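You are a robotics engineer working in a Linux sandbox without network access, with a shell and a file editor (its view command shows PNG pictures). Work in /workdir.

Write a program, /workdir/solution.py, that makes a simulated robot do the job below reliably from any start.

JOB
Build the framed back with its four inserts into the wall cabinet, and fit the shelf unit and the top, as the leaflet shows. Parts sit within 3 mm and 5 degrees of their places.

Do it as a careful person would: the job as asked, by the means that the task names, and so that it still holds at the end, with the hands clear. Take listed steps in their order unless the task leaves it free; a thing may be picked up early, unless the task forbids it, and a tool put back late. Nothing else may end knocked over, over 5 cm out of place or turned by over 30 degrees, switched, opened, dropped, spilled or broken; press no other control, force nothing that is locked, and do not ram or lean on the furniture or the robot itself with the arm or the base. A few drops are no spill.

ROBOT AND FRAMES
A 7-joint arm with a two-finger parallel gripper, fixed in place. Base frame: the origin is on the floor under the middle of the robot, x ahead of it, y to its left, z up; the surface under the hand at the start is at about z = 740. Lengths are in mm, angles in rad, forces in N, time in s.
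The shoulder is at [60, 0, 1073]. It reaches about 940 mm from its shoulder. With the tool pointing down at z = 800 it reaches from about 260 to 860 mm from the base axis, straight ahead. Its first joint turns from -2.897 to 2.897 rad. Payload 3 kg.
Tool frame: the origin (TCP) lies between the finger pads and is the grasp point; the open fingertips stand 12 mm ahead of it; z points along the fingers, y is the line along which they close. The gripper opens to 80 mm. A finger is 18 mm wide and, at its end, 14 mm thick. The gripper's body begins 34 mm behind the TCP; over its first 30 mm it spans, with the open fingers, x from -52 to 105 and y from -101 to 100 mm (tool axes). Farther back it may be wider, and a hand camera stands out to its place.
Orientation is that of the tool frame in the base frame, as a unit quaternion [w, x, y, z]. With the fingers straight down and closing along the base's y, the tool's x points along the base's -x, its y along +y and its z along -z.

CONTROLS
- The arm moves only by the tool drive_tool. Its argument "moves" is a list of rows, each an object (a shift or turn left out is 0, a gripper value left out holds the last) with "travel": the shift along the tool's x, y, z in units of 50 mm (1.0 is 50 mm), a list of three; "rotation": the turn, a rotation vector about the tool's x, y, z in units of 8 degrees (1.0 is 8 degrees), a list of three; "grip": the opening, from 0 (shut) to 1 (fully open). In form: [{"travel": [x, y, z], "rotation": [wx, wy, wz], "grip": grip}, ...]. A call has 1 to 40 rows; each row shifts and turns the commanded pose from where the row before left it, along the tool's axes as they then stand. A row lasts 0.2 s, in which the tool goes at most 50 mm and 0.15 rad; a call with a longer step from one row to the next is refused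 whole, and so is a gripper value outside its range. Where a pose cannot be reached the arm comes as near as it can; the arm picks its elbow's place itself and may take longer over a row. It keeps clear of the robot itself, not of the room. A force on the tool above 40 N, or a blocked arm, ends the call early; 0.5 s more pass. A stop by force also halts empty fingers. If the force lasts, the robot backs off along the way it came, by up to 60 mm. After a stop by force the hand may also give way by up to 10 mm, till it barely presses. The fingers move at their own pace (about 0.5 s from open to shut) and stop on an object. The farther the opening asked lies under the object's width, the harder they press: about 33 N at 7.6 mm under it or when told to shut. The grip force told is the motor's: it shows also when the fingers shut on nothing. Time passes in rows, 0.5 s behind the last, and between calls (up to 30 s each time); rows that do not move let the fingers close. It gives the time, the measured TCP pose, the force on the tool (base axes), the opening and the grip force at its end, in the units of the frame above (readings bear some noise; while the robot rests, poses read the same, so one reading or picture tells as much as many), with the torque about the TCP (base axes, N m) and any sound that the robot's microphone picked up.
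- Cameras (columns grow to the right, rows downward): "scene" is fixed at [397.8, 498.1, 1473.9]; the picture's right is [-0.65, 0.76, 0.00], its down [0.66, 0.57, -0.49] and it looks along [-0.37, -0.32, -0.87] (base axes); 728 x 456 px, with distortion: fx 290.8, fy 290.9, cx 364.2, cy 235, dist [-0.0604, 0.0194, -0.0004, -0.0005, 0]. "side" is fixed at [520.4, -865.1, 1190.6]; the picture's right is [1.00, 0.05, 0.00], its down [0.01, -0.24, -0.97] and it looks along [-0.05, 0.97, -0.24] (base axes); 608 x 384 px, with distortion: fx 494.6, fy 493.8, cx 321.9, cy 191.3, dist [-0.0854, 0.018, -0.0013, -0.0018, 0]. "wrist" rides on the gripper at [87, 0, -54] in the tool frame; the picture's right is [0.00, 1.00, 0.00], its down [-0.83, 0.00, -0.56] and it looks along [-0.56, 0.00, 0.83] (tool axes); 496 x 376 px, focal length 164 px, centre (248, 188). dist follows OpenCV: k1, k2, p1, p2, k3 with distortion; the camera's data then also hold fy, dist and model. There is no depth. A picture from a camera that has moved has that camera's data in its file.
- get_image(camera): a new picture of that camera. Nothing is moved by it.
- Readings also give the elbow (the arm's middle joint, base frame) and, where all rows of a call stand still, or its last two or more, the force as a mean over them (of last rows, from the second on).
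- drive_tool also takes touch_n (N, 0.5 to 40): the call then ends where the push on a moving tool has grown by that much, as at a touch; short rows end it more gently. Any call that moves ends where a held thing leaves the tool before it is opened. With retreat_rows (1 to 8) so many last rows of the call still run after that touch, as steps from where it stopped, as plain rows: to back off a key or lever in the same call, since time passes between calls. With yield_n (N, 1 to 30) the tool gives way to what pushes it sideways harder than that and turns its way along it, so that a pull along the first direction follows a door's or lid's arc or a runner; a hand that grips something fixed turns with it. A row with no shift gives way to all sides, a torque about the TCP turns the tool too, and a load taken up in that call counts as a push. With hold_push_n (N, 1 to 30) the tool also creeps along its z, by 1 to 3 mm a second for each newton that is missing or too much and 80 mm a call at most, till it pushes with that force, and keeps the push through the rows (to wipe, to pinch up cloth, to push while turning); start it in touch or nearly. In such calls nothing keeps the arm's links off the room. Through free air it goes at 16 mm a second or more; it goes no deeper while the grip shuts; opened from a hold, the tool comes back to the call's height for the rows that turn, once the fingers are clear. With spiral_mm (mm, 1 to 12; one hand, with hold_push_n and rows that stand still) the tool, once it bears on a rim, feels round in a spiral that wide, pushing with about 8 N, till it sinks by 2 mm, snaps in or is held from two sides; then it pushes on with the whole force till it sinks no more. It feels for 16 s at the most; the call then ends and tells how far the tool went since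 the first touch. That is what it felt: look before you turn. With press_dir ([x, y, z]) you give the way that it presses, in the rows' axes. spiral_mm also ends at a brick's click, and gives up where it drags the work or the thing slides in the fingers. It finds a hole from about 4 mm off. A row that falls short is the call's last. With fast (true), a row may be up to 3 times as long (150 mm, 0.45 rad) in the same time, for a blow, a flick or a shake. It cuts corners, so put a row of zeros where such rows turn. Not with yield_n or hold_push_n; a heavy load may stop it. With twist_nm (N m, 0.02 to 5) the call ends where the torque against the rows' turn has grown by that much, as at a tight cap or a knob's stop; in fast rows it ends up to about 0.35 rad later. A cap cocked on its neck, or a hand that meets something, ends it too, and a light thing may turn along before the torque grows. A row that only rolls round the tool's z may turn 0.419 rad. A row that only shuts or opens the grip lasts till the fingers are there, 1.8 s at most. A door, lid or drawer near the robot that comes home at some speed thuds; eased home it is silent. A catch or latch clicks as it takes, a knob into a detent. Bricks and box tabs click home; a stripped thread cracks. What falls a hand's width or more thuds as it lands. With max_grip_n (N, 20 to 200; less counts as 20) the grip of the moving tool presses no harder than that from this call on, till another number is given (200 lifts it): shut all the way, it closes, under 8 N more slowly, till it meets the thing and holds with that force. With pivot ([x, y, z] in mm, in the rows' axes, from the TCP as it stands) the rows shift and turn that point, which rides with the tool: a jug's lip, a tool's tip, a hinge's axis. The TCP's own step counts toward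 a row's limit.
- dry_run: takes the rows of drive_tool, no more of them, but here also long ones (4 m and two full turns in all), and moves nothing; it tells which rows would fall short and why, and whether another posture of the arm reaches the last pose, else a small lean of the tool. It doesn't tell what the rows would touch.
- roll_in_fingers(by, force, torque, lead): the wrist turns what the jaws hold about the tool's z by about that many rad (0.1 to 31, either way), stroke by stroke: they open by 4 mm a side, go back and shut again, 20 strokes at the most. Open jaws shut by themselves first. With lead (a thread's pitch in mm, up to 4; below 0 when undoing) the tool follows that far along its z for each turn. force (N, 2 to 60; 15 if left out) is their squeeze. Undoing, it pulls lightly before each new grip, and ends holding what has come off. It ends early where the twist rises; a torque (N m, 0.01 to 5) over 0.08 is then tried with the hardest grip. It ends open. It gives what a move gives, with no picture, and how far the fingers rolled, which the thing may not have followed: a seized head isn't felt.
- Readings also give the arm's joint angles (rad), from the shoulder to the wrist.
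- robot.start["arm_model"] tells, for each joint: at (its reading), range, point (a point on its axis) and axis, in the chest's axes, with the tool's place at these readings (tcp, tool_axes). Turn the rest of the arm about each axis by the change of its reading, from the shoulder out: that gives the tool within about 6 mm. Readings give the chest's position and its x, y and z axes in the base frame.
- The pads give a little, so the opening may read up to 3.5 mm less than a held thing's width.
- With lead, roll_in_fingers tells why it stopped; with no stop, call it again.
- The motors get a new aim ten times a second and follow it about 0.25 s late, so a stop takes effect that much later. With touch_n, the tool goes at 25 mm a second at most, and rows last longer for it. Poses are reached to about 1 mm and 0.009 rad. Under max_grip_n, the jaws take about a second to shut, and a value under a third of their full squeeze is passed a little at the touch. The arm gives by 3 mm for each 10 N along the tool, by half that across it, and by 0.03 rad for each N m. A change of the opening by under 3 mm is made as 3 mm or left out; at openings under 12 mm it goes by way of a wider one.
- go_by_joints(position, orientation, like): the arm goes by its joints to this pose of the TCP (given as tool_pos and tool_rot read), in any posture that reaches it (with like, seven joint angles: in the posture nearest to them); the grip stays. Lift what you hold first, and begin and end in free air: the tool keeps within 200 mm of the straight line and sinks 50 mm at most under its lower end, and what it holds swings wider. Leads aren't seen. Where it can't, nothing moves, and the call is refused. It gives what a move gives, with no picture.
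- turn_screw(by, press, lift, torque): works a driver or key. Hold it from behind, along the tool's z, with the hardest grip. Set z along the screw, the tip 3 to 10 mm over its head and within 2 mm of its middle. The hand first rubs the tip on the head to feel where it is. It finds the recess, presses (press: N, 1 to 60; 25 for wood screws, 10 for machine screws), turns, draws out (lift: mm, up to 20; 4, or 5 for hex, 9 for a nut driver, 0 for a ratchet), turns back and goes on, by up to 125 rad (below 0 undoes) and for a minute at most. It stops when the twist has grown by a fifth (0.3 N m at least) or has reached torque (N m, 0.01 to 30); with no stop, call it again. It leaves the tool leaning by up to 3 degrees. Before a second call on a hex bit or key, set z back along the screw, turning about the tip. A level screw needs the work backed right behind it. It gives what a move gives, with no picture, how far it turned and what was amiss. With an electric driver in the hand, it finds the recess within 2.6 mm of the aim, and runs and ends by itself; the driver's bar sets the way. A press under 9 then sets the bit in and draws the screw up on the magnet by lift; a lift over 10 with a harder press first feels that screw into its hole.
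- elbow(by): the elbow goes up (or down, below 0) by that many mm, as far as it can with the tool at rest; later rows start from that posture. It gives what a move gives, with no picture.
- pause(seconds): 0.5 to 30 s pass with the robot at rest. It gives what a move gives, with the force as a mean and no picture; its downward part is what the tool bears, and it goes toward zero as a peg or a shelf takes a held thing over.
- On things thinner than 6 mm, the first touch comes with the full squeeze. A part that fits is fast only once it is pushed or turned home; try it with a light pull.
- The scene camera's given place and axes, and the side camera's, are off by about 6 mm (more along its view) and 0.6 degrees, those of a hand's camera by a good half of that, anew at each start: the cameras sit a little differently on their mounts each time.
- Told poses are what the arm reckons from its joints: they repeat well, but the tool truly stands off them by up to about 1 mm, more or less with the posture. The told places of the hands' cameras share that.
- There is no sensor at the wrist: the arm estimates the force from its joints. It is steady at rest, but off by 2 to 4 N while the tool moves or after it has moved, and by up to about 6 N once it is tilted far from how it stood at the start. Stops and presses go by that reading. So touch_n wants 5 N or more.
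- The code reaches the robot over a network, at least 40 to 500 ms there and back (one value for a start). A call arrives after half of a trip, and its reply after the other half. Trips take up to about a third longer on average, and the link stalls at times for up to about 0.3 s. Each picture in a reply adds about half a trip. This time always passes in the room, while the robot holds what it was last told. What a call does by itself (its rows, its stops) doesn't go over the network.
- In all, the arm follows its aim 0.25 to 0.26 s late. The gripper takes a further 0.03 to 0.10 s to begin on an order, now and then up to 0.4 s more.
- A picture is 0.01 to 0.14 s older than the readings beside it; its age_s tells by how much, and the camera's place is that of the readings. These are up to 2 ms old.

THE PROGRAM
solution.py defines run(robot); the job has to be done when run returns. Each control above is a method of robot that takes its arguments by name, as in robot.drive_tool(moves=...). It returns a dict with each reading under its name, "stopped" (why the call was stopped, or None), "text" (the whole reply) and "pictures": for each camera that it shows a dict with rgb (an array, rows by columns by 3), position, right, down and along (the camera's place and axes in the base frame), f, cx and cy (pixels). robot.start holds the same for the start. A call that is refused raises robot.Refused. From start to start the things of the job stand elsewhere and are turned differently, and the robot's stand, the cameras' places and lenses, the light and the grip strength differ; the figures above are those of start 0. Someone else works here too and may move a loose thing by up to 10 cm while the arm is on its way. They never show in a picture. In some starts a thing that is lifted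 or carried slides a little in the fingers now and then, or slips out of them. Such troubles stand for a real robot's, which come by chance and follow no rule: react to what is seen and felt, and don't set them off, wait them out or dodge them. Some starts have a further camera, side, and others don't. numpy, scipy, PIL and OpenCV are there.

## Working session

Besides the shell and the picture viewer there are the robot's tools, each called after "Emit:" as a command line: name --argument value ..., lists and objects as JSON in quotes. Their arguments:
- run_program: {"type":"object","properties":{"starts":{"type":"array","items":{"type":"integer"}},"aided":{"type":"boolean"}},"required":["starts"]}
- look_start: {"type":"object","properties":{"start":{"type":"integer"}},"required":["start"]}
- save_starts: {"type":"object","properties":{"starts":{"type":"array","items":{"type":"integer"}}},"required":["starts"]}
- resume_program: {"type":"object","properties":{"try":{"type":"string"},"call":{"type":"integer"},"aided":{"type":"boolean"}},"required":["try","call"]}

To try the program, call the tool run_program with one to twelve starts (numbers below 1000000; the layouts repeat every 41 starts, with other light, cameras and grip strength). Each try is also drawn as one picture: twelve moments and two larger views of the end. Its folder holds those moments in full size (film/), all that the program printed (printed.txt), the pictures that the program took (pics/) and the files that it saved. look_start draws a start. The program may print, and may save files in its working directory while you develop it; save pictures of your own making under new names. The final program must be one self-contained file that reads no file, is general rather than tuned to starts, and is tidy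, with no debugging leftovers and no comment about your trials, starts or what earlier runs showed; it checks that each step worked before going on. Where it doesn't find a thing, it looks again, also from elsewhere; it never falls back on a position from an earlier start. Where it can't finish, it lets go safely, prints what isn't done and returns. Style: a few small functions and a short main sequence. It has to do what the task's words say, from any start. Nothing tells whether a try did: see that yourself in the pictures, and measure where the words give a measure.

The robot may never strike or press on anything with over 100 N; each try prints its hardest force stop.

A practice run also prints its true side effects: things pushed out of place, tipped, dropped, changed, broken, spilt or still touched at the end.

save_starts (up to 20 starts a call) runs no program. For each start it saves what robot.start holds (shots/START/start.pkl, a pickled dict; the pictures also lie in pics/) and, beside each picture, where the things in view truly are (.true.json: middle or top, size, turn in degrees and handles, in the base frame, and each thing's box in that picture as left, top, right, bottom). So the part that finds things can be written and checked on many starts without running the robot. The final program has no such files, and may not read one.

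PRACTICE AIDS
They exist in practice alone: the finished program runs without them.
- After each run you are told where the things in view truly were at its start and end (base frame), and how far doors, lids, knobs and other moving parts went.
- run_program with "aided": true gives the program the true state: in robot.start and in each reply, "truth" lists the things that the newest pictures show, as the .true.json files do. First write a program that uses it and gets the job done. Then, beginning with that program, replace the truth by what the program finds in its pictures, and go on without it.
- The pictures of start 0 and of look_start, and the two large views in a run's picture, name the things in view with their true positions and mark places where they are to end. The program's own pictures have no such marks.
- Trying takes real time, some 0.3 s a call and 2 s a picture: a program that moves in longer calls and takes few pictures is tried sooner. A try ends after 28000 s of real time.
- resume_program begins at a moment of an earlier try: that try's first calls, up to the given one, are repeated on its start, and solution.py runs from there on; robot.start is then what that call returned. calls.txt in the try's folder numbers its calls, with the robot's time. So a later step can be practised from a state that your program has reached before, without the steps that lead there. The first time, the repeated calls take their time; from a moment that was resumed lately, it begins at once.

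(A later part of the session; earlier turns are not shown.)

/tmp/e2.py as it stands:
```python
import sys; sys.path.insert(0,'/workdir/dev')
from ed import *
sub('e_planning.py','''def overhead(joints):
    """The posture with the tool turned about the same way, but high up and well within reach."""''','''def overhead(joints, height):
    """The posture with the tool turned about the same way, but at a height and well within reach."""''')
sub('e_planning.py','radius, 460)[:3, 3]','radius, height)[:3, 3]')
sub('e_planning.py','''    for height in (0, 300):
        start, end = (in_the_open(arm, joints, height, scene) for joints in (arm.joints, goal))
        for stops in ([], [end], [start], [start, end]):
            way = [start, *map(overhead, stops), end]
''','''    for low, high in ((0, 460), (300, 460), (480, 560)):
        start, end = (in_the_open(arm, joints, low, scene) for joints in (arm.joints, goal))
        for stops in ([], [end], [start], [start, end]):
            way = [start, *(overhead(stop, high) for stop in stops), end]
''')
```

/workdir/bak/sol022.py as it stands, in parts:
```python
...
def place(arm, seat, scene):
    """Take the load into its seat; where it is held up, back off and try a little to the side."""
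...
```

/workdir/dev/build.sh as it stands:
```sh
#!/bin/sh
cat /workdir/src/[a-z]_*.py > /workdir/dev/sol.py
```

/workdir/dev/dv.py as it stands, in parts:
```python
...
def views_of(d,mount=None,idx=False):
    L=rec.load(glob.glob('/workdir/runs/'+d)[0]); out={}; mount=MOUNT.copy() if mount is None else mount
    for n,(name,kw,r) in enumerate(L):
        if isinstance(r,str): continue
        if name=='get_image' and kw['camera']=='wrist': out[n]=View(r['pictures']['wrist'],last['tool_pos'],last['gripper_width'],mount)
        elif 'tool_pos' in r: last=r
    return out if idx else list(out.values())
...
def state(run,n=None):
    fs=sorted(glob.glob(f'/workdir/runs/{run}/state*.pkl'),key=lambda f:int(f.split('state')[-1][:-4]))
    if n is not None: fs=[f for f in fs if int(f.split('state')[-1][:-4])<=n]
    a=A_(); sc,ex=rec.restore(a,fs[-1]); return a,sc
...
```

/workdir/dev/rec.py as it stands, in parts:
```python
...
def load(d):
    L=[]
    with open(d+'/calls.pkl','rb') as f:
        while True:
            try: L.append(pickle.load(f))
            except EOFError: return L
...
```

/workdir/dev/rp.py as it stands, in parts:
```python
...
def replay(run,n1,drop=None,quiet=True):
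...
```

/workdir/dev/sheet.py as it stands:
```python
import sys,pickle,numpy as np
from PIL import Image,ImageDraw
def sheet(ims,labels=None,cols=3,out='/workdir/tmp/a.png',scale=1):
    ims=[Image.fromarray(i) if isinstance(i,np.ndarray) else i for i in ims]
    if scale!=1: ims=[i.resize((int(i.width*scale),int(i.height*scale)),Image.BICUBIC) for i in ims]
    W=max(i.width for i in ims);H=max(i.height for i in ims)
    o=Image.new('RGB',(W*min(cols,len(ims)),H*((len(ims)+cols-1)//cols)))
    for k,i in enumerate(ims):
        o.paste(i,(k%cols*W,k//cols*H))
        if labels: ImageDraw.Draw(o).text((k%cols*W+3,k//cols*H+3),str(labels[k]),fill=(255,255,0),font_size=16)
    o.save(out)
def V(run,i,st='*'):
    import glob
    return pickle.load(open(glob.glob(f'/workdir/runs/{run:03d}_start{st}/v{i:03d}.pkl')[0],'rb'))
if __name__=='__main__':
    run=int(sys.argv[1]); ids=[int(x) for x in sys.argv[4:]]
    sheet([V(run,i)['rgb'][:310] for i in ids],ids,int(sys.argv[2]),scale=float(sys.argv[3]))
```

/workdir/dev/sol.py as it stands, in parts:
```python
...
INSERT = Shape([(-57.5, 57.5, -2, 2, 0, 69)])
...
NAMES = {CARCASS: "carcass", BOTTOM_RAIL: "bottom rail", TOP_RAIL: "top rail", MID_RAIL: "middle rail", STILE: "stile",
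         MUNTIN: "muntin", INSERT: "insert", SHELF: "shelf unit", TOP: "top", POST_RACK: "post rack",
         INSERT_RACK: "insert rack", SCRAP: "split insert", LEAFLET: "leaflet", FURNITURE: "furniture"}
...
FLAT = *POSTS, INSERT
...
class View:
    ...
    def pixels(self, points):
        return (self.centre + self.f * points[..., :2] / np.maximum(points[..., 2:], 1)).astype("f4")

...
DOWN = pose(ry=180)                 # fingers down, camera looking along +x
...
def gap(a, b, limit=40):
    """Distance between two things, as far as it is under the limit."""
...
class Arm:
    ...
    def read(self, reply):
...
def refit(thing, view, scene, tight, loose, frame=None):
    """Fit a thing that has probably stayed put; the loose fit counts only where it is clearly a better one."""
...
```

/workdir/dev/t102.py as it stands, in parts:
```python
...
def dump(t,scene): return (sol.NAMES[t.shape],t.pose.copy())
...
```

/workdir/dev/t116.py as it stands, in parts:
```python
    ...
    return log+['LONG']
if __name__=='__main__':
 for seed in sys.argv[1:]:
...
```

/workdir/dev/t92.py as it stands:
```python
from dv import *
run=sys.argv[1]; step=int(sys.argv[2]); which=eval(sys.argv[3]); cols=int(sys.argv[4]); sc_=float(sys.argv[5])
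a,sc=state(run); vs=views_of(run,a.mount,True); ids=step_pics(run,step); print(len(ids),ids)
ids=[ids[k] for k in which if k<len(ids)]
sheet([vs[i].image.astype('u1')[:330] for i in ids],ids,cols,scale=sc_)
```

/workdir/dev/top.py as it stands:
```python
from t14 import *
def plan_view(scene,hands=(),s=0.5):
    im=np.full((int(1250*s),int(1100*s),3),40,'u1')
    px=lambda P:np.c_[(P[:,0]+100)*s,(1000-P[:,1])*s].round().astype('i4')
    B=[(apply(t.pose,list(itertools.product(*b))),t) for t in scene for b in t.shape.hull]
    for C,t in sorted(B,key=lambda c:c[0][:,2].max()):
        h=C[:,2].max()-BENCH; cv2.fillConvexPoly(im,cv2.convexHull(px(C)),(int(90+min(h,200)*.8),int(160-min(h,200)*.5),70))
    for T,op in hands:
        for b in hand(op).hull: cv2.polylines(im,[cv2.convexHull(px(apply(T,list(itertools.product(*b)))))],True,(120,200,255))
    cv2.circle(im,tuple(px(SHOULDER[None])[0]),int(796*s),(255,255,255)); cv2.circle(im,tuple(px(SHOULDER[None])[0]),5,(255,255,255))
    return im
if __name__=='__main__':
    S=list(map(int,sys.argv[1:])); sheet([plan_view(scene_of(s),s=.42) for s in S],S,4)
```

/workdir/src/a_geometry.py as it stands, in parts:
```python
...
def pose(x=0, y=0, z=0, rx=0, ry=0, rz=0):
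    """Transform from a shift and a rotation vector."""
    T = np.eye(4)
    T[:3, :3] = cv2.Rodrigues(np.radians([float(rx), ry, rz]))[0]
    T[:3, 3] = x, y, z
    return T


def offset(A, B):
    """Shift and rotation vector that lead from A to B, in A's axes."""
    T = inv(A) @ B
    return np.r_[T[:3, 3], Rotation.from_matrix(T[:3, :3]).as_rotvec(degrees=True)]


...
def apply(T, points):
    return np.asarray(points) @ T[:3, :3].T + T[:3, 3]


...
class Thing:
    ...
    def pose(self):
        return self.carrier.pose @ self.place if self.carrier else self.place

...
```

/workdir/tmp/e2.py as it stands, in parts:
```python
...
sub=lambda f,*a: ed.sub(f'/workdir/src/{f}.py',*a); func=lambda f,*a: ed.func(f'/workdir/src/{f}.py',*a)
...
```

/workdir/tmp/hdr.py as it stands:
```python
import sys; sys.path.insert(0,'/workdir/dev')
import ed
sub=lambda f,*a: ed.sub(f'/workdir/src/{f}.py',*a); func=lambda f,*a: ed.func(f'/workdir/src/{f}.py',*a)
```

View /workdir/tmp/a.png

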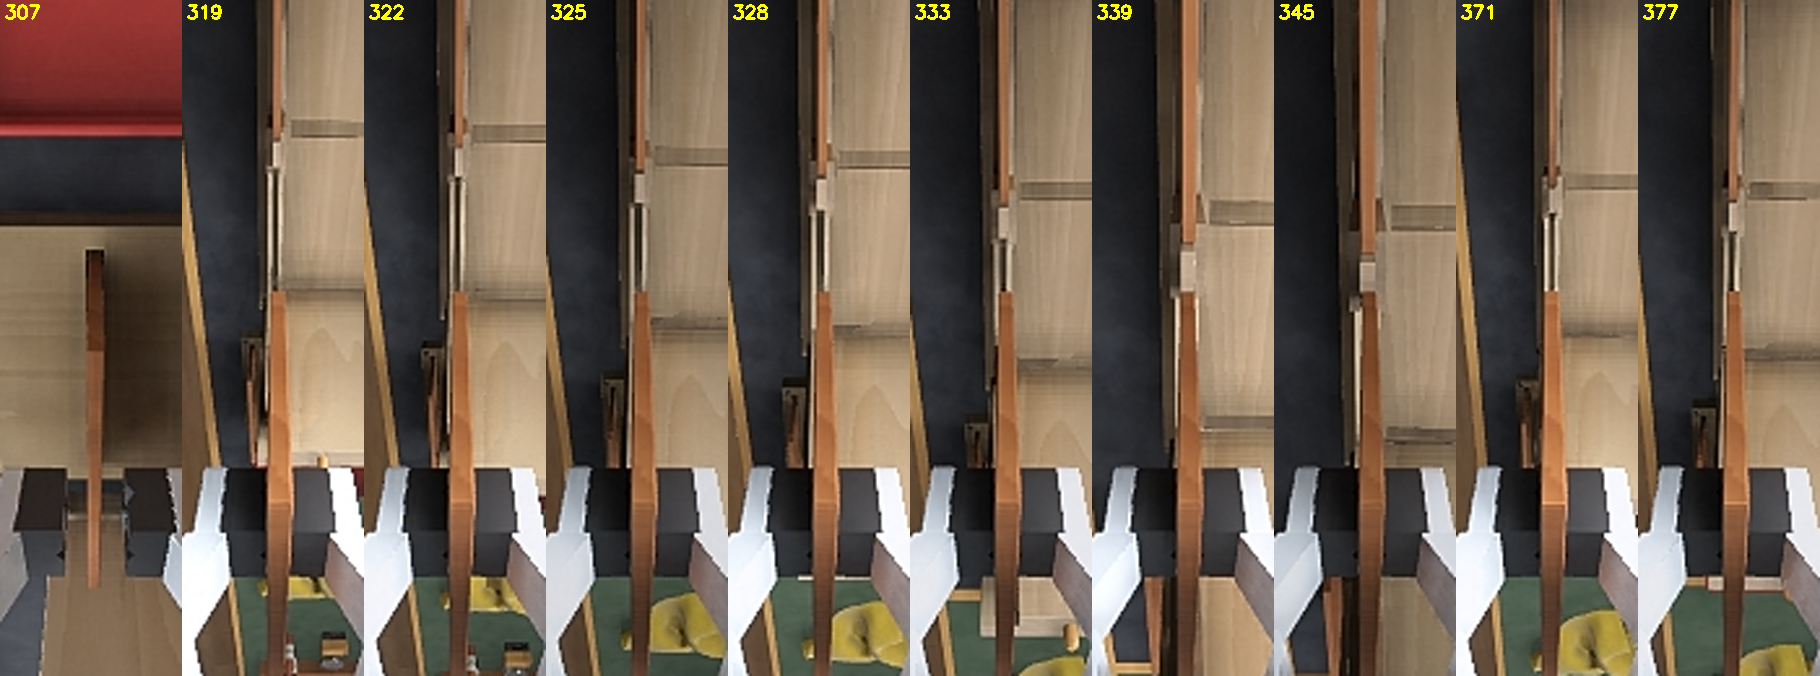

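```bash
cd /workdir/dev && cat > t112.py <<'E'
from rp import *
run=sys.argv[1]
vs=None
for n in eval(sys.argv[2]):
    arm,sc=replay(run,n); L=arm.load
    if vs is None: vs=views_of(run,arm.mount,True); print('mount',offset(MOUNT,arm.mount))
    s=np.sign(L.place[0,0]); c=apply(L.place,[(57.5*s,0,69),(57.5*s,0,0),(-57.5*s,0,69)])
    v=vs[max(k for k in vs if k<=n)]
    print(n,c[:,[0,2]].round(1).tolist(),v.pixels(apply(inv(v.mount),c))[:,1])
E
python3 t112.py 045_start459 '[319,323,329]'; grep -n "#30[89]\|#31[0-8]" ../runs/045_start459/log.txt | cut -c1-200
```

```text
mount [-0.33 -1.97  1.12 -0.13 -0.12 -0.33]
319 [[27.7, -10.9], [27.5, 58.1], [-87.3, -11.1]] [251.22 171.1  337.89]
323 [[28.1, -6.8], [25.3, 62.1], [-86.8, -11.5]] [242.34 171.18 338.27]
329 [[28.2, 5.2], [19.4, 73.6], [-85.9, -9.5]] [221.78 170.81 334.71]
433:  #308 drive t=507.7 p=[609.1, 111.5, 799.6] F=[1.0, 0.4, 0.1] T=[0.06, 0.0, 0.19] w=13.3 
434:  #309 drive t=508.6 p=[609.0, 111.6, 799.7] F=[1.0, 0.4, -0.1] T=[0.05, -0.01, 0.2] w=4.4 
436:  #310 drive t=510.4 p=[609.4, 111.4, 829.6] F=[1.2, 0.5, -0.8] T=[-0.09, 0.21, -0.28] w=4.4 
437:  #311 drive t=511.4 p=[608.6, 111.6, 890.4] F=[1.4, -1.4, -0.5] T=[0.11, 0.28, -0.13] w=4.4 
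439:  #312 drive t=514.3 p=[608.2, 112.0, 1050.4] F=[1.9, 0.0, -0.2] T=[0.09, 0.25, -0.08] w=4.4 
440:  #313 go_by t=516.0 p=[565.0, 150.9, 1052.9] F=[1.5, -2.3, 0.1] T=[0.48, 0.15, -0.07] w=4.4 
441:  #314 go_by t=517.8 p=[519.8, 181.7, 1057.3] F=[1.7, -0.4, -0.8] T=[0.21, 0.13, 0.09] w=4.4 
442:  #315 go_by t=519.5 p=[472.6, 205.5, 1060.8] F=[1.9, -1.6, -0.7] T=[0.2, -0.01, 0.02] w=4.4 
443:  #316 go_by t=521.2 p=[424.4, 224.3, 1061.4] F=[1.0, -1.3, -0.1] T=[0.21, 0.16, 0.04] w=4.4 
444:  #317 go_by t=523.0 p=[374.1, 238.7, 1057.5] F=[1.9, -1.7, -0.3] T=[0.33, 0.03, -0.05] w=4.4 
```

```bash
cd /workdir/dev && cat > t113.py <<'E'
"""dataset of the first pictures after each grip of a flat part"""
from dv import *
import re
SH={v:k for k,v in NAMES.items()}
num=lambda s:[float(x) for x in re.findall(r'-?\d+\.?\d*(?:e-?\d+)?',s)]
out=[]
for d in sorted(glob.glob('/workdir/runs/0[34][0-9]_start*')):
    run=d.split('/')[-1]
    if int(run[:3])<35 or not os.path.exists(d+'/log.txt') or not glob.glob(d+'/state*.pkl'): continue
    lines=open(d+'/log.txt').read().split('\n'); L=None; cur=None; hold=None; step=None; nth=0
    for l in lines:
        if l.startswith('STEP'): step=int(l.split()[1]); nth=0; cur=None
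        m=re.match(r'   hold (\w+(?: \w+)?) [\d.]+ (\[.*?\]) (\[.*?\])',l)
        if m: hold=(SH.get(m[1]),DOWN@pose(*num(m[2]))); cur=None
        if l.startswith('   shift'): hold=None; cur=None
        if l.startswith('   gripped') and hold and hold[0] in FLAT:
            x=num(l)[1:]; place=inv(hold[1]@pose(x[0],0,x[2],ry=x[4])); nth+=1
            if abs(place[1,1])>.9 and place[2,2]<-.5:
                cur=dict(run=run,step=step,nth=nth,name=NAMES[hold[0]],place=place,pics=[],slips=[],retries=0,ends=[],events=[]); out.append(cur)
        if cur is not None:
            if l.endswith('picture') and len(cur['pics'])<4 and not cur['events']: cur['pics'].append(int(l.split()[0][1:]))
            if l.startswith('   slip'): cur['slips'].append(num(l))
            if 'RETRY' in l: cur['retries']+=1
            if l.startswith('   end') and not cur['events']: cur['ends'].append(num(l))
            if l.startswith('!'): cur['events'].append(l[2:14])
    mine=[c for c in out if c['run']==run]
    if mine:
        L=rec.load(d); a,sc=state(run)
        for c in mine:
            c['mount']=a.mount.copy(); c['views']=[]
            for n in c['pics']:
                last=next(r for _,_,r in L[n-1::-1] if not isinstance(r,str) and 'tool_pos' in r); p=dict(L[n][2]['pictures']['wrist']); p['rgb']=np.array(p['rgb'][:330,218:278])
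                c['views'].append((p,last['tool_pos'],last['gripper_width']))
        del L
out=[c for c in out if len(c['pics'])==4]
pickle.dump(out,open('/workdir/tmp/grips.pkl','wb')); print(len(out))
for c in out:
    s=[x for x in c['slips'][:2] if x[4]>.12]
    if s: print(c['run'],c['step'],c['nth'],c['name'],s,'R',c['retries'],'end z',c['ends'][-1][2] if c['ends'] else None,c['events'][:2])
E
python3 t113.py
```

```text
580
035_start266 9 2 insert [[-10.75, -3.6, 0.44, 0.22, 0.2], [-1.0, 5.0, 0.39, 0.2, 0.23]] R 8 end z 35.19 ['put back']
035_start276 10 1 insert [[-20.0, -0.4, 0.59, 0.63, 0.43]] R 2 end z -2.15 []
036_start319 2 1 stile [[-7.25, 3.6, 0.6, 0.36, 0.23]] R 0 end z 0.75 []
036_start325 5 1 insert [[0.5, 11.8, 0.8, 0.29, 0.36], [-8.75, 0.8, 0.63, 0.6, 0.16]] R 10 end z 13.92 ['withdraw', 'put back']
036_start325 5 3 insert [[-11.75, -0.4, 0.63, 0.59, 0.5]] R 0 end z 0.41 []
037_start352 9 1 insert [[-25.5, 9.4, 0.76, 0.6, 0.56]] R 0 end z -2.72 []
037_start357 1 1 stile [[-9.75, -0.2, 0.59, 0.46, 0.34]] R 0 end z 0.4 []
041_start382 5 1 insert [[-19.75, 9.8, 0.53, 0.54, 0.3]] R 0 end z 0.64 []
041_start388 2 1 stile [[-13.0, -0.2, 0.58, 0.3, 0.44]] R 0 end z 0.2 []
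042_start410 9 2 insert [[0.75, 0.6, 0.46, 0.44, 0.2]] R 0 end z -0.71 []
042_start413 9 4 insert [[-0.5, 0.8, 0.53, 0.67, 0.16]] R 0 end z -0.9 []
042_start416 8 1 muntin [[-15.0, -0.2, 0.7, 0.6, 0.36]] R 0 end z 0.27 []
042_start424 5 2 insert [[0.75, 0.8, 0.68, 0.62, 0.21]] R 0 end z -0.13 []
043_start426 4 2 insert [[-0.5, -0.8, 0.48, 0.43, 0.15]] R 1 end z -1.48 []
045_start447 4 1 insert [[-1.5, 1.4, 0.4, 0.71, 0.14]] R 2 end z -0.7 []
045_start447 10 1 insert [[-18.0, 0.6, 0.76, 0.6, 0.21]] R 0 end z -2.95 []
045_start452 4 7 insert [[-0.5, 12.0, 0.52, 0.71, 0.28]] R 9 end z 145.9 ['withdraw', 'put back']
045_start459 1 1 stile [[-20.0, -0.6, 0.72, 0.53, 0.63]] R 0 end z 0.01 []
045_start459 5 1 insert [[-3.0, -2.2, 0.58, 0.55, 0.22], [-9.5, -5.0, 0.38, 0.57, 0.15]] R 9 end z 58.93 ['withdraw', 'put back']
045_start459 5 2 insert [[-2.75, -5.0, 0.56, 0.73, 0.33]] R 9 end z 58.13 ['withdraw', 'put back']
045_start459 5 3 insert [[-4.0, -1.4, 0.38, 0.71, 0.28]] R 9 end z 49.99 ['withdraw', 'put back']
045_start478 1 1 stile [[-2.25, 1.4, 0.5, 0.55, 0.18]] R 0 end z 1.1 []
045_start478 4 1 insert [[0.75, -2.4, 0.64, 0.34, 0.3]] R 4 end z 17.05 ['withdraw']
045_start560 1 1 stile [[-3.5, 1.6, 0.43, 0.57, 0.2]] R 0 end z 0.46 []
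```

```bash
cd /workdir/dev && cat > t114.py <<'E'
from dv import *
SH={v:k for k,v in NAMES.items()}
G=pickle.load(open('/workdir/tmp/grips.pkl','rb'))
def corners(c,place=None):
    sh=SH[c['name']]; P=c['place'] if place is None else place; s=np.sign(P[0,0]); p=c['views'][0][0]
    x=(sh.high if s>0 else sh.low)[0]; pts=apply(inv(c['mount'])@P,[(x,0,69),(x,0,0 if sh is INSERT else 11)])
    return np.array([p['cx'],p['cy']])-.5+p['f']*pts[:,:2]/pts[:,2:]
def strip(c,z=4,ks=(0,2)):
    ims=[]
    for k in ks:
        im=cv2.resize(np.ascontiguousarray(c['views'][k][0]['rgb'][70:310,18:46,::-1]),None,fx=z,fy=z,interpolation=cv2.INTER_CUBIC)
        for u,v in corners(c): y=int((v-70+.5)*z); cv2.line(im,(0,y),(14,y),(0,255,0),1)
        ims.append(im)
    im=np.hstack(ims+[0*ims[0][:,:6]]); cv2.putText(im,'%s-%d-%d'%(c['run'][9:],c['step'],c['nth']),(2,16),0,.55,(0,255,255),2); return im
if __name__=='__main__':
    want=eval(sys.argv[1])
    cs=[next(c for c in G if (int(c['run'][9:]),c['step'],c['nth'])==w) for w in want]
    cv2.imwrite('/workdir/tmp/a.png',np.hstack([strip(c) for c in cs]))
E
python3 t114.py '[(459,5,1),(459,5,2),(459,5,3),(459,5,4),(478,4,1),(325,5,1),(266,9,2),(447,4,1)]'
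```

```text
(no output)
```

View /workdir/tmp/a.png

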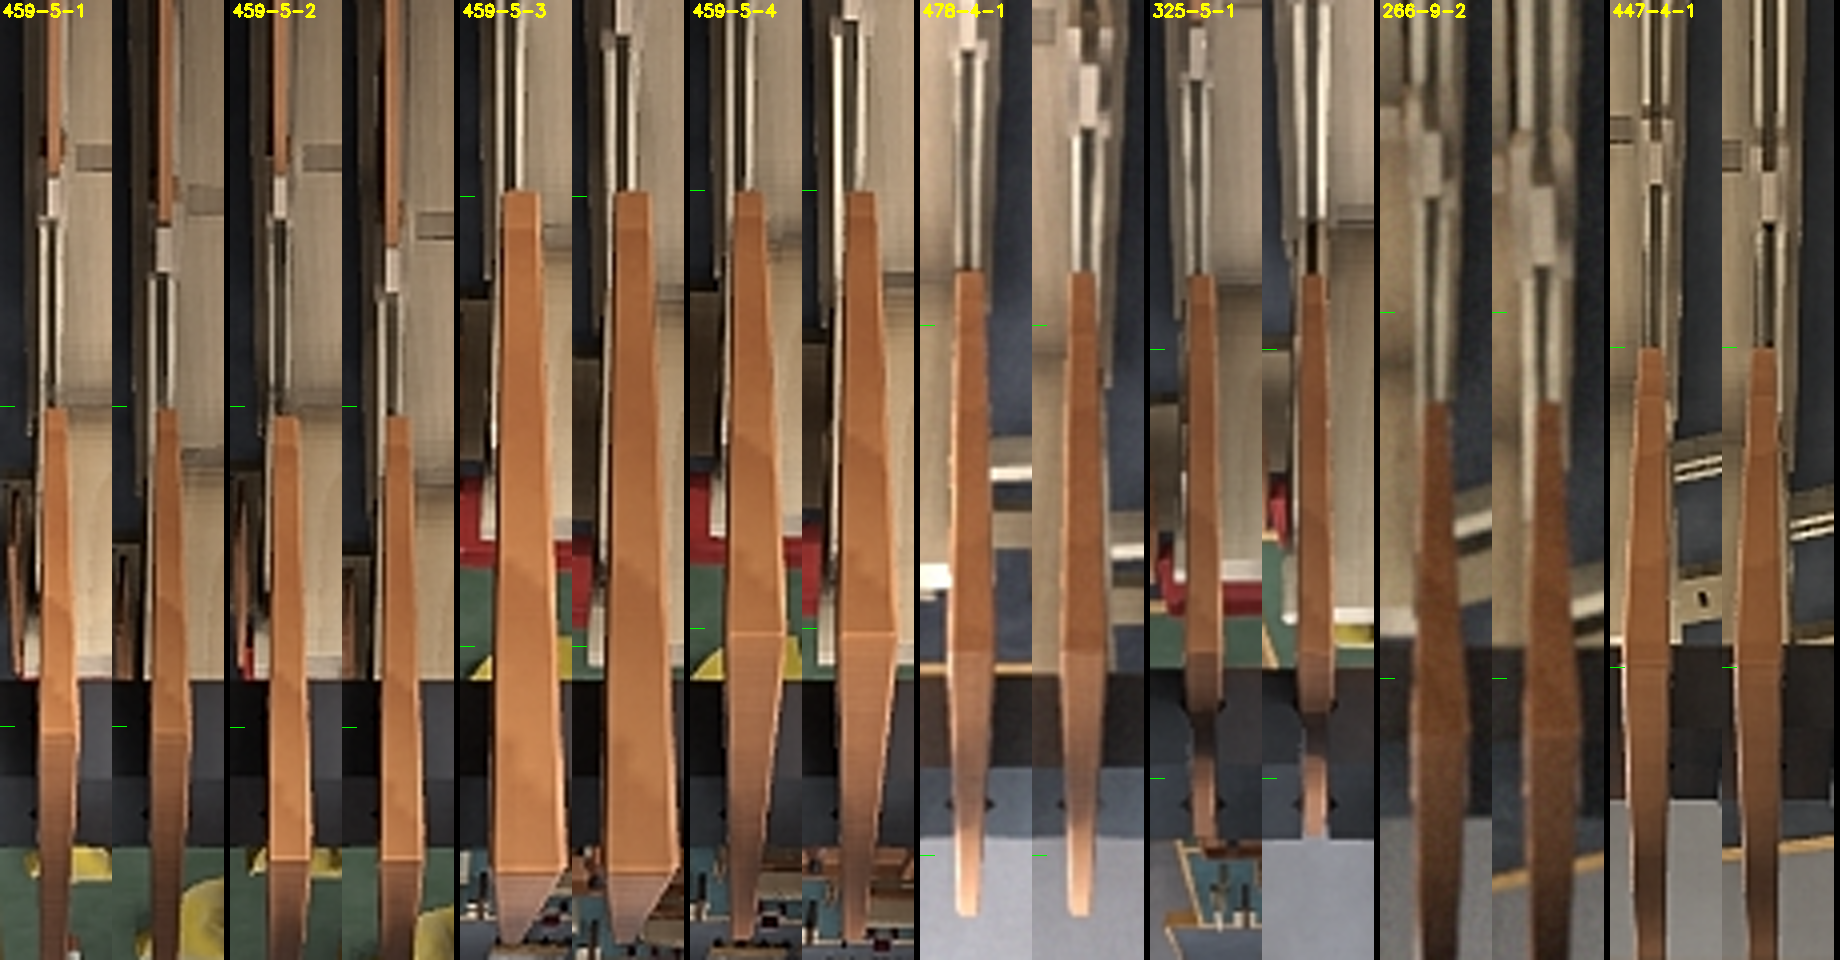

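```bash
cd /workdir && awk '/^STEP 11/{on=1} /^STEP 12/{on=0} on' runs/045_start461/log.txt | grep -v "^  #.*\(go_by\|drive\)" | grep -v "watch\|travel" | cut -c1-170 | head -50; awk '/^STEP 10/{on=1} /^STEP 11/{on=0} on' runs/045_start461/log.txt | grep "end\|seen\|slip\|RETRY" | cut -c1-170
```

```text
STEP 11 top rail
   hold top rail 2.8 [ 25.   0. -25.   0.   0.   0.] [0. 0. 0. 0. 0. 0.]
  #649 picture
  #655 picture
   slid -1 38.7 38.7
   far fit 0.81 [-0.33  0.38  0.43  0.01  0.04  0.12]
  #658 picture
   near fit 0.81 [ 0.02 -0.09  0.09  0.03  0.06  0.02]
   gripped 11.8 [ 0.66  0.24  0.33 -0.08 -0.2   0.26]
  #671 picture
  #674 picture
   fit top rail 0.95 [ 0.    0.51  0.08  0.04  0.02 -0.06] 0.95 [ 0.    0.58  1.29  0.01 -0.76 -0.02]
   fit carcass 0.67 [-0.08 -0.65  0.45  0.    0.    0.1 ] 0.67 [-0.1  -0.7   0.58  0.    0.    0.11]
  #678 picture
   fit top rail 0.97 [ 0.   -0.07  0.06  0.    0.01 -0.04] 0.97 [-0.   -0.01  0.78 -0.03 -0.45  0.  ]
   fit carcass 0.62 [-0.04  0.07  0.32  0.   -0.   -0.04] 0.62 [-0.08  0.03  0.51  0.    0.   -0.05]
   at [ -2. -10.  15.   0.   0.   3.] [ -2.05 -10.38  14.75  -0.04   0.01   3.04] 
   at [  1.5 -10.   15.    0.    0.    3. ] [ 1.07 -9.43 14.84  0.06 -0.19  3.15] 
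   at [ 1.5 -4.  15.   0.   0.   0. ] [ 0.97 -3.65 14.92  0.07  0.06  0.02] 
   at [ 0.5  0.5 15.   0.   0.   0. ] [ 1.2  -0.05 14.53 -0.03  0.01 -0.14] 
  #684 picture
   fit top rail 0.89 [-0.    0.35  0.05 -0.01 -0.    0.23] 0.94 [-0.    0.46  2.21 -0.05 -1.52  0.31]
   fit carcass 0.83 [ 0.39 -0.43  0.21  0.   -0.    0.22] 0.79 [ 0.48  0.17 -0.38  0.    0.    0.04]
   end [ 0.81  0.57 17.43  0.03 -1.52  0.04] left 21.3
   RETRY
   at [ -2.  -10.9  28.3   0.    0.    0. ] [ -2.17 -10.7   28.02  -0.2    0.08  -0.04] 
   at [ -2.  -10.9  25.3   0.    0.    0. ] [ -1.46 -10.98  25.36  -0.15  -0.02  -0.04] 
   at [ -2.  -10.9  15.    0.    0.    3. ] [ -1.65 -11.41  14.68  -0.13  -0.28   2.37] 
   at [  1.5 -10.9  15.    0.    0.    3. ] [  0.81 -10.65  14.65  -0.28  -0.22   2.12] 
   at [ 1.5 -4.9 15.   0.   0.   0. ] [ 1.29 -4.65 14.35 -0.05 -0.23 -0.14] 
   at [ 0.5 -0.4 15.   0.   0.   0. ] [ 1.56 -1.   14.84 -0.31 -0.22 -0.55] 
  #693 picture
   fit top rail 0.85 [-0.   -0.27  0.14  0.27  0.04 -0.34] 0.94 [-0.   -0.24 -0.97  0.    1.64 -0.32]
   fit carcass 0.71 [ 1.22  0.83 -0.15  0.    0.    0.42] 0.72 [ 1.52  0.9  -0.42  0.    0.    0.55]
   end [ 0.44 -2.83 13.23 -0.28  1.32 -1.28] left 16.6
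   at [ 0.  0. 14.  0.  0.  0.] [ 0.76  0.13 13.33 -0.23  0.19 -0.53] 
   at [0. 0. 6. 0. 0. 0.] [ 0.71 -0.14 13.16 -0.25 -0.33 -0.43] STOP
  #697 picture
   fit top rail 0.93 [ 0.    0.01  0.14 -0.03  0.05  0.11] 0.95 [-0.   -0.03 -0.31  0.    0.67  0.05]
   fit carcass 0.53 [-1.11  1.    0.16 -0.    0.   -0.18] 0.68 [2.07 2.2  0.34 0.   0.   1.11]
   end [ 0.08 -3.13 12.95 -0.25 -0.29 -1.47] left 13.7
   RETRY
   at [ 0.   -0.9  20.74  0.    0.    0.  ] [-0.08  0.56 20.02  0.34  0.01  0.22] 
   at [ 0.   -0.9  17.74  0.    0.    0.  ] [-0.17 -0.09 17.68  0.2   0.33  0.47] 
   at [ 0.  -0.9  6.   0.   0.   0. ] [-0.2  -0.98  6.62  0.34  0.01  0.47] 
  #703 picture
   fit top rail 0.87 [ 0.    0.1   0.15 -0.03  0.05  0.13] 0.91 [-0.    0.11  0.26 -0.    0.62  0.02]
   fit carcass 0.92 [ 0.    0.49 -0.48 -0.    0.   -0.17] 0.93 [-0.02  0.54 -0.76  0.    0.   -0.19]
   end [ 0.31 -1.11  7.26  0.33 -0.01  0.84] left 7.3
   at [ 0.  0. -3.  0.  0.  0.] [-0.23  0.14  2.69  0.34 -0.3   0.56] STOP
   slip [ 0.  -0.4] 0.38 0.61 +0.01
   slip [ 0.  -0.4] 0.54 0.58 +0.00
   end [ 0.5   0.31 69.73  0.14 -0.03 -0.04] left 69.8
   slip [ 0.75 -0.8 ] 0.50 0.25 +0.01
   end [ 0.57 -0.01 63.86  0.14 -0.03  0.03] left 63.9
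   RETRY
   slip [ 0.5 -1.4] 0.53 0.25 +0.19
   end [ 1.59 -1.38 63.86  0.16 -1.55  0.13] left 65.4
   RETRY
   end [ 0.1   0.11 59.02 -0.27  0.6   0.1 ] left 59.6
   end [-0.85  1.34  0.13 -0.16  0.38 -0.06] left 0.5
   seen 0.34 [-0.04 -0.    0.01  0.01  0.03  0.01] [-0.23 -1.27  0.97  0.01 -0.    0.06]
```

```bash
cd /workdir/dev && cat > t115.py <<'E'
import glob,re,os,collections
num=lambda s:[float(x) for x in re.findall(r'-?\d+\.?\d*(?:e-?\d+)?',s)]
tot=collections.Counter()
for d in sorted(glob.glob('/workdir/runs/0[34][0-9]_start*')):
    run=d.split('/')[-1]
    if int(run[:3])<35 or not os.path.exists(d+'/log.txt'): continue
    steps=re.split(r'\nSTEP ',open(d+'/log.txt').read())[1:]
    for s in steps:
        if 'rail' not in s.split('\n')[0]: continue
        s=s.split('! withdraw')[0]; o=[]; z='air'; stop=''; hit=False
        for l in s.split('\n'):
            if l.startswith('   at '): z=num(l)[2]; stop='S' if 'STOP' in l else ''
            if l.startswith('   gripped'): z='air'; stop=''
            if re.match(r'   fit \w+ rail',l):
                x=num(l); tot[s.split('\n')[0].split()[1],z if z=='air' else 'leg']+=1
                if x[7]>x[0]+.04: o.append(f'<{z}{stop} {x[0]}>{x[7]} z{x[10]} r{x[12]}>'); hit=True
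            if 'RETRY' in l: o.append('R')
        if hit: print(run,s.split('\n')[0],' '.join(o)[:260])
print(tot)
E
python3 t115.py
```

```text
035_start250 11 top rail <air 0.86>0.91 z-0.25 r-0.48>
035_start257 11 top rail <air 0.82>0.92 z-1.27 r-0.14> <15.0 0.86>0.91 z-0.0 r0.78>
035_start259 0 bottom rail <air 0.54>0.86 z-1.91 r2.66>
035_start268 11 top rail <air 0.58>0.95 z-4.66 r-4.72> <6.0 0.71>0.93 z0.7 r1.06> R R <6.0 0.82>0.94 z-0.52 r-0.85>
035_start276 11 top rail <air 0.8>0.95 z-0.97 r-0.51>
035_start281 6 middle rail <air 0.44>0.93 z-5.58 r-5.0> <air 0.87>0.93 z0.46 r1.07> <-3.0 0.77>0.82 z-0.01 r1.24>
035_start281 11 top rail <air 0.8>0.92 z0.14 r-0.98> <6.0 0.84>0.9 z-1.33 r1.41>
036_start299 0 bottom rail <15.0 0.82>0.87 z0.74 r-1.77> R <-3.0S 0.79>0.85 z0.47 r-1.87> R <-3.0S 0.8>0.87 z-0.22 r-1.71> R <-3.0S 0.79>0.89 z0.57 r-2.19> R <-3.0S 0.82>0.88 z-0.4 r-1.73> R
036_start313 6 middle rail <air 0.57>0.93 z-1.57 r-2.59>
036_start313 11 top rail <air 0.73>0.88 z-0.95 r-0.64>
036_start319 0 bottom rail <air 0.88>0.95 z-2.05 r-1.24>
036_start321 11 top rail <air 0.9>0.95 z-1.37 r0.14>
036_start326 6 middle rail <air 0.43>0.54 z-19.79 r-6.14> <air 0.57>0.79 z0.33 r-6.64> <air 0.43>0.58 z-22.72 r-4.3> <55.0 0.54>0.67 z-8.47 r-2.63> <-3.0 0.49>0.58 z10.4 r-0.4> R <-3.0S 0.5>0.63 z9.05 r0.92> R <-3.0 0.34>0.39 z-10.71 r-1.34>
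037_start331 0 bottom rail R R <-3.0 0.78>0.86 z0.22 r2.01> R <-3.0 0.77>0.86 z0.53 r2.13> R <-3.0S 0.76>0.85 z-0.05 r2.31> R
037_start337 11 top rail <air 0.73>0.82 z-3.56 r0.2> <air 0.56>0.97 z-2.07 r-3.95>
037_start342 11 top rail <air 0.75>0.89 z-0.82 r0.44> <15.0 0.85>0.9 z-1.29 r-1.55>
037_start345 11 top rail <air 0.83>0.88 z-1.39 r0.69>
037_start352 0 bottom rail <air 0.64>0.86 z-1.12 r2.63>
037_start352 11 top rail <air 0.83>0.95 z-1.23 r-0.34>
037_start359 6 middle rail <air 0.63>0.93 z-0.58 r2.31>
037_start361 0 bottom rail <air 0.68>0.83 z-2.6 r0.98> <air 0.85>0.9 z0.07 r-0.81>
037_start361 11 top rail <air 0.82>0.93 z-1.43 r-0.0>
037_start365 0 bottom rail <air 0.72>0.81 z-0.0 r1.8> <15.0 0.69>0.79 z0.31 r2.48> R <15.0 0.71>0.79 z0.17 r1.85> R <15.0 0.66>0.78 z-0.49 r1.95> R R R R
037_start367 6 middle rail <air 0.63>0.76 z0.69 r2.93> R <air 0.58>0.81 z-1.32 r-2.47> R <air 0.65>0.8 z-0.88 r-1.72> <55.0 0.45>0.83 z-2.71 r-10.2> R R <55.0S 0.68>0.78 z1.52 r0.57> R R
041_start378 0 bottom rail <air 0.85>0.91 z-0.53 r-0.75>
041_start378 11 top rail <air 0.57>0.93 z-3.64 r5.12>
041_start382 0 bottom rail <15.0 0.85>0.91 z0.71 r-1.85> R
041_start399 11 top rail <air 0.61>0.92 z-1.77 r0.29>
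041_start402 11 top rail <air 0.84>0.93 z-1.33 r-0.04>
041_start404 6 middle rail <air 0.48>0.91 z-1.8 r2.78>
041_start406 0 bottom rail <air 0.38>0.79 z-11.81 r-1.46> <15.0 0.77>0.84 z-2.02 r0.32>
042_start411 6 middle rail <air 0.45>0.7 z-1.39 r1.5> <air 0.61>0.71 z0.98 r-1.01>
042_start411 11 top rail <air 0.72>0.82 z-2.07 r-1.19> <15.0 0.66>0.73 z1.5 r0.79> R <15.0 0.38>0.74 z0.1 r-2.07> R <15.0S 0.46>0.76 z-0.24 r-2.99> R <15.0 0.32>0.74 z0.41 r-2.04> R
042_start412 0 bottom rail <air 0.78>0.87 z-1.64 r0.18>
042_start413 0 bottom rail <air 0.85>0.9 z1.24 r-0.72>
042_start413 11 top rail <air 0.9>0.95 z0.27 r-0.91>
042_start415 11 top rail <air 0.81>0.94 z-1.23 r-0.28>
042_start420 0 bottom rail <15.0 0.45>0.84 z-7.46 r0.18>
042_start421 11 top rail <air 0.51>0.95 z-6.49 r5.98> <6.0 0.66>0.94 z0.08 r-1.8> R <6.0 0.53>0.95 z0.22 r1.92> R
042_start424 0 bottom rail <air 0.57>0.77 z-1.03 r-2.4>
043_start426 11 top rail <air 0.83>0.92 z-0.62 r0.45>
043_start430 6 middle rail <air 0.71>0.85 z0.14 r-0.94> R R R <-3.0S 0.77>0.82 z-0.46 r1.65> R
043_start431 0 bottom rail <air 0.77>0.82 z-0.15 r0.32>
043_start433 0 bottom rail <air 0.62>0.8 z-2.2 r-0.24>
043_start433 6 middle rail <air 0.6>0.94 z-2.43 r-1.65> <air 0.82>0.89 z-0.11 r-1.45> <55.0 0.45>0.73 z-5.42 r-8.43> R <55.0 0.61>0.75 z-1.95 r-4.77> R <55.0 0.66>0.87 z4.18 r-6.16> R R R R R
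043_start434 0 bottom rail <air 0.58>0.79 z-0.94 r-2.4>
045_start456 0 bottom rail <air 0.63>0.76 z5.3 r0.35> <air 0.68>0.8 z2.01 r-0.68> R R R R
045_start459 6 middle rail <air 0.46>0.94 z-2.94 r3.48>
045_start459 11 top rail <air 0.6>0.95 z-2.86 r-2.2>
045_start461 11 top rail <15.0 0.89>0.94 z2.21 r-1.52> R <15.0 0.85>0.94 z-0.97 r1.64> R <-3.0 0.82>0.97 z0.7 r-1.54> R <-3.0S 0.73>0.94 z0.86 r-1.98> R <-3.0S 0.8>0.97 z-0.61 r-1.38> R <-3.0S 0.77>0.93 z1.81 r-2.64> R
045_start478 11 top rail <air 0.59>0.93 z-2.38 r2.82>
045_start560 0 bottom rail <air 0.4>0.81 z-1.51 r2.4>
Counter({('bottom', 'leg'): 272, ('middle', 'air'): 218, ('bottom', 'air'): 194, ('top', 'leg'): 181, ('middle', 'leg'): 158, ('top', 'air'): 120})
```

```bash
cd /workdir && (cat tmp/hdr.py; cat <<'E'
sub('g_placing','''def refit(thing, view, scene, tight, loose, frame=None):
    """Fit a thing that has probably stayed put; the loose fit counts only where it is clearly a better one."""''','''def refit(thing, view, scene, tight, loose, frame=None, margin=0.04):
    """Fit a thing that has probably stayed put; the loose fit counts only where it is better by a margin."""''')
sub('g_placing','if moved_score > score + 0.04:','if moved_score > score + margin:')
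sub('g_placing','''        refit(load, view, scene, (0.01, 0.5, 0.2, 0.3, 0.1, 0.3), (0.01, 0.5, 5, 0.3, 2.5, 0.3), pads)
''','''        margin = 0.12 if gap(load, scene[0]) < 5 else 0.04        # the grooves' edges look like the rail's own
        refit(load, view, scene, (0.01, 0.5, 0.2, 0.3, 0.1, 0.3), (0.01, 0.5, 5, 0.3, 2.5, 0.3), pads, margin)
''')
E
) > tmp/e2.py; python3 tmp/e2.py; dev/build.sh; awk '/^STEP 5/{on=1} on' runs/045_start560/log.txt | grep -v "^  #.*\(go_by\)" | grep -v "travel" | cut -c1-170 | sed -n '8,60p'; cd dev; python3 t92.py 045_start560 5 'range(1,11)' 4 0.95
```

```text
  #358 drive t=605.6 p=[679.4, 253.2, 829.0] F=[-0.3, -1.5, 0.9] T=[0.08, 0.05, -0.01] w=13.3 
  #360 picture
   near fit 0.57 [ 0.22 -0.08 -0.12  0.01 -0.03  0.1 ]
  #361 drive t=609.7 p=[679.0, 253.3, 789.5] F=[0.3, -1.7, 0.8] T=[0.27, 0.01, 0.05] w=13.3 
  #362 drive t=610.8 p=[679.2, 253.3, 789.7] F=[-0.1, -1.9, 0.6] T=[0.28, -0.04, 0.05] w=4.2 
   gripped 4.2 [-0.05  0.63 -0.1  -0.04 -0.16  0.11]
  #363 drive t=612.6 p=[678.9, 253.4, 819.9] F=[0.6, -2.5, -1.8] T=[0.29, 0.12, -0.05] w=4.2 
  #364 drive t=613.7 p=[679.1, 253.2, 879.2] F=[0.7, -2.7, -0.7] T=[0.29, 0.17, -0.01] w=4.2 
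  #365 drive t=615.5 p=[679.0, 253.6, 962.1] F=[-0.4, -1.2, -0.4] T=[0.19, -0.04, -0.14] w=0.0 stopped in row 5: the held thing left the tool; the commande
! dropped insert at [657.88 274.86 950.55] home [658.48 274.95 778.13]
  #366 drive t=616.5 p=[678.3, 253.2, 1022.2] F=[0.2, -1.9, -1.0] T=[0.16, 0.11, 0.05] w=0.0 
  #372 picture
  #376 picture
  #380 picture
   watch [('carcass', 0.61), ('shelf unit', 0.83), ('top', 0.71)]
    insert 3 0.31 0.37 [549.  75. 821.] [ 0.65 -0.61 -0.45]
  #386 picture
  #390 picture
  #394 picture
   watch [('carcass', 0.64), ('shelf unit', 0.81), ('top', 0.76)]
    insert 0 0.31 0.44 [327. -71. 803.] [0.51 0.13 0.85]
    insert 3 0.31 0.32 [354. -60. 823.] [ 0.75  0.33 -0.58]
    insert 2 0.31 0.34 [330. -64. 824.] [-0.91 -0.4  -0.08]
    insert 2 0.31 0.28 [355. -64. 795.] [-0.99 -0.07 -0.11]
    insert 1 0.31 0.27 [378. -71. 790.] [0.62 0.28 0.73]
    insert 1 0.31 0.27 [327. -72. 774.] [ 0.42 -0.57  0.7 ]
    insert 0 0.31 0.46 [414. -70. 802.] [-0.48  0.12  0.87]
    insert 0 0.31 0.41 [349. -63. 798.] [0.45 0.23 0.87]
    insert 1 0.31 0.27 [368. -59. 787.] [0.54 0.01 0.84]
    crack [0.51 0.25]
    insert 4 0.16 0.36 [840. 458. 755.] [-0.  1.  0.]
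  #400 picture
  #404 picture
  #408 picture
   watch [('carcass', 0.69), ('shelf unit', 0.81), ('middle rail', 0.78), ('top rail', 0.83), ('top', 0.76)]
    insert 2 0.31 0.27 [140.  72. 824.] [-0.96  0.27  0.08]
    crack [0.01 0.25]
    insert 5 0.31 -0.23 [-20.  45. 767.] [-0.24 -0.91  0.34]
    insert 2 0.31 0.27 [  6. 230. 800.] [-0.91  0.26 -0.31]
    insert 1 0.31 0.27 [143.  61. 793.] [-0.23 -0.4   0.89]
    crack [0.01 0.25]
    insert 4 0.31 -0.23 [ 57.  95. 824.] [0.06 0.8  0.59]
    insert 0 0.31 0.27 [108.  23. 784.] [-0.32  0.55  0.77]
    insert 1 0.31 0.27 [  2.   7. 782.] [-0.14  0.39  0.91]
    crack [0.01 0.25]
    insert 4 0.31 -0.23 [ 80. 126. 816.] [0.08 0.99 0.1 ]
    insert 1 0.31 0.27 [ 68.  78. 827.] [ 0.69 -0.09  0.71]
    crack [0.33 0.34]
    insert 5 0.31 0.19 [1304. -290.  779.] [-0.24 -0.97  0.09]
    crack [0.31 0.49]
    insert 4 0.29 -0.39 [1329. -210.  756.] [-0.  1.  0.]
    crack [0.35 0.03]
    insert 4 0.26 0.42 [1200. -374.  756.] [0. 1. 0.]
11 [357, 360, 372, 376, 380, 386, 390, 394, 400, 404, 408]
```

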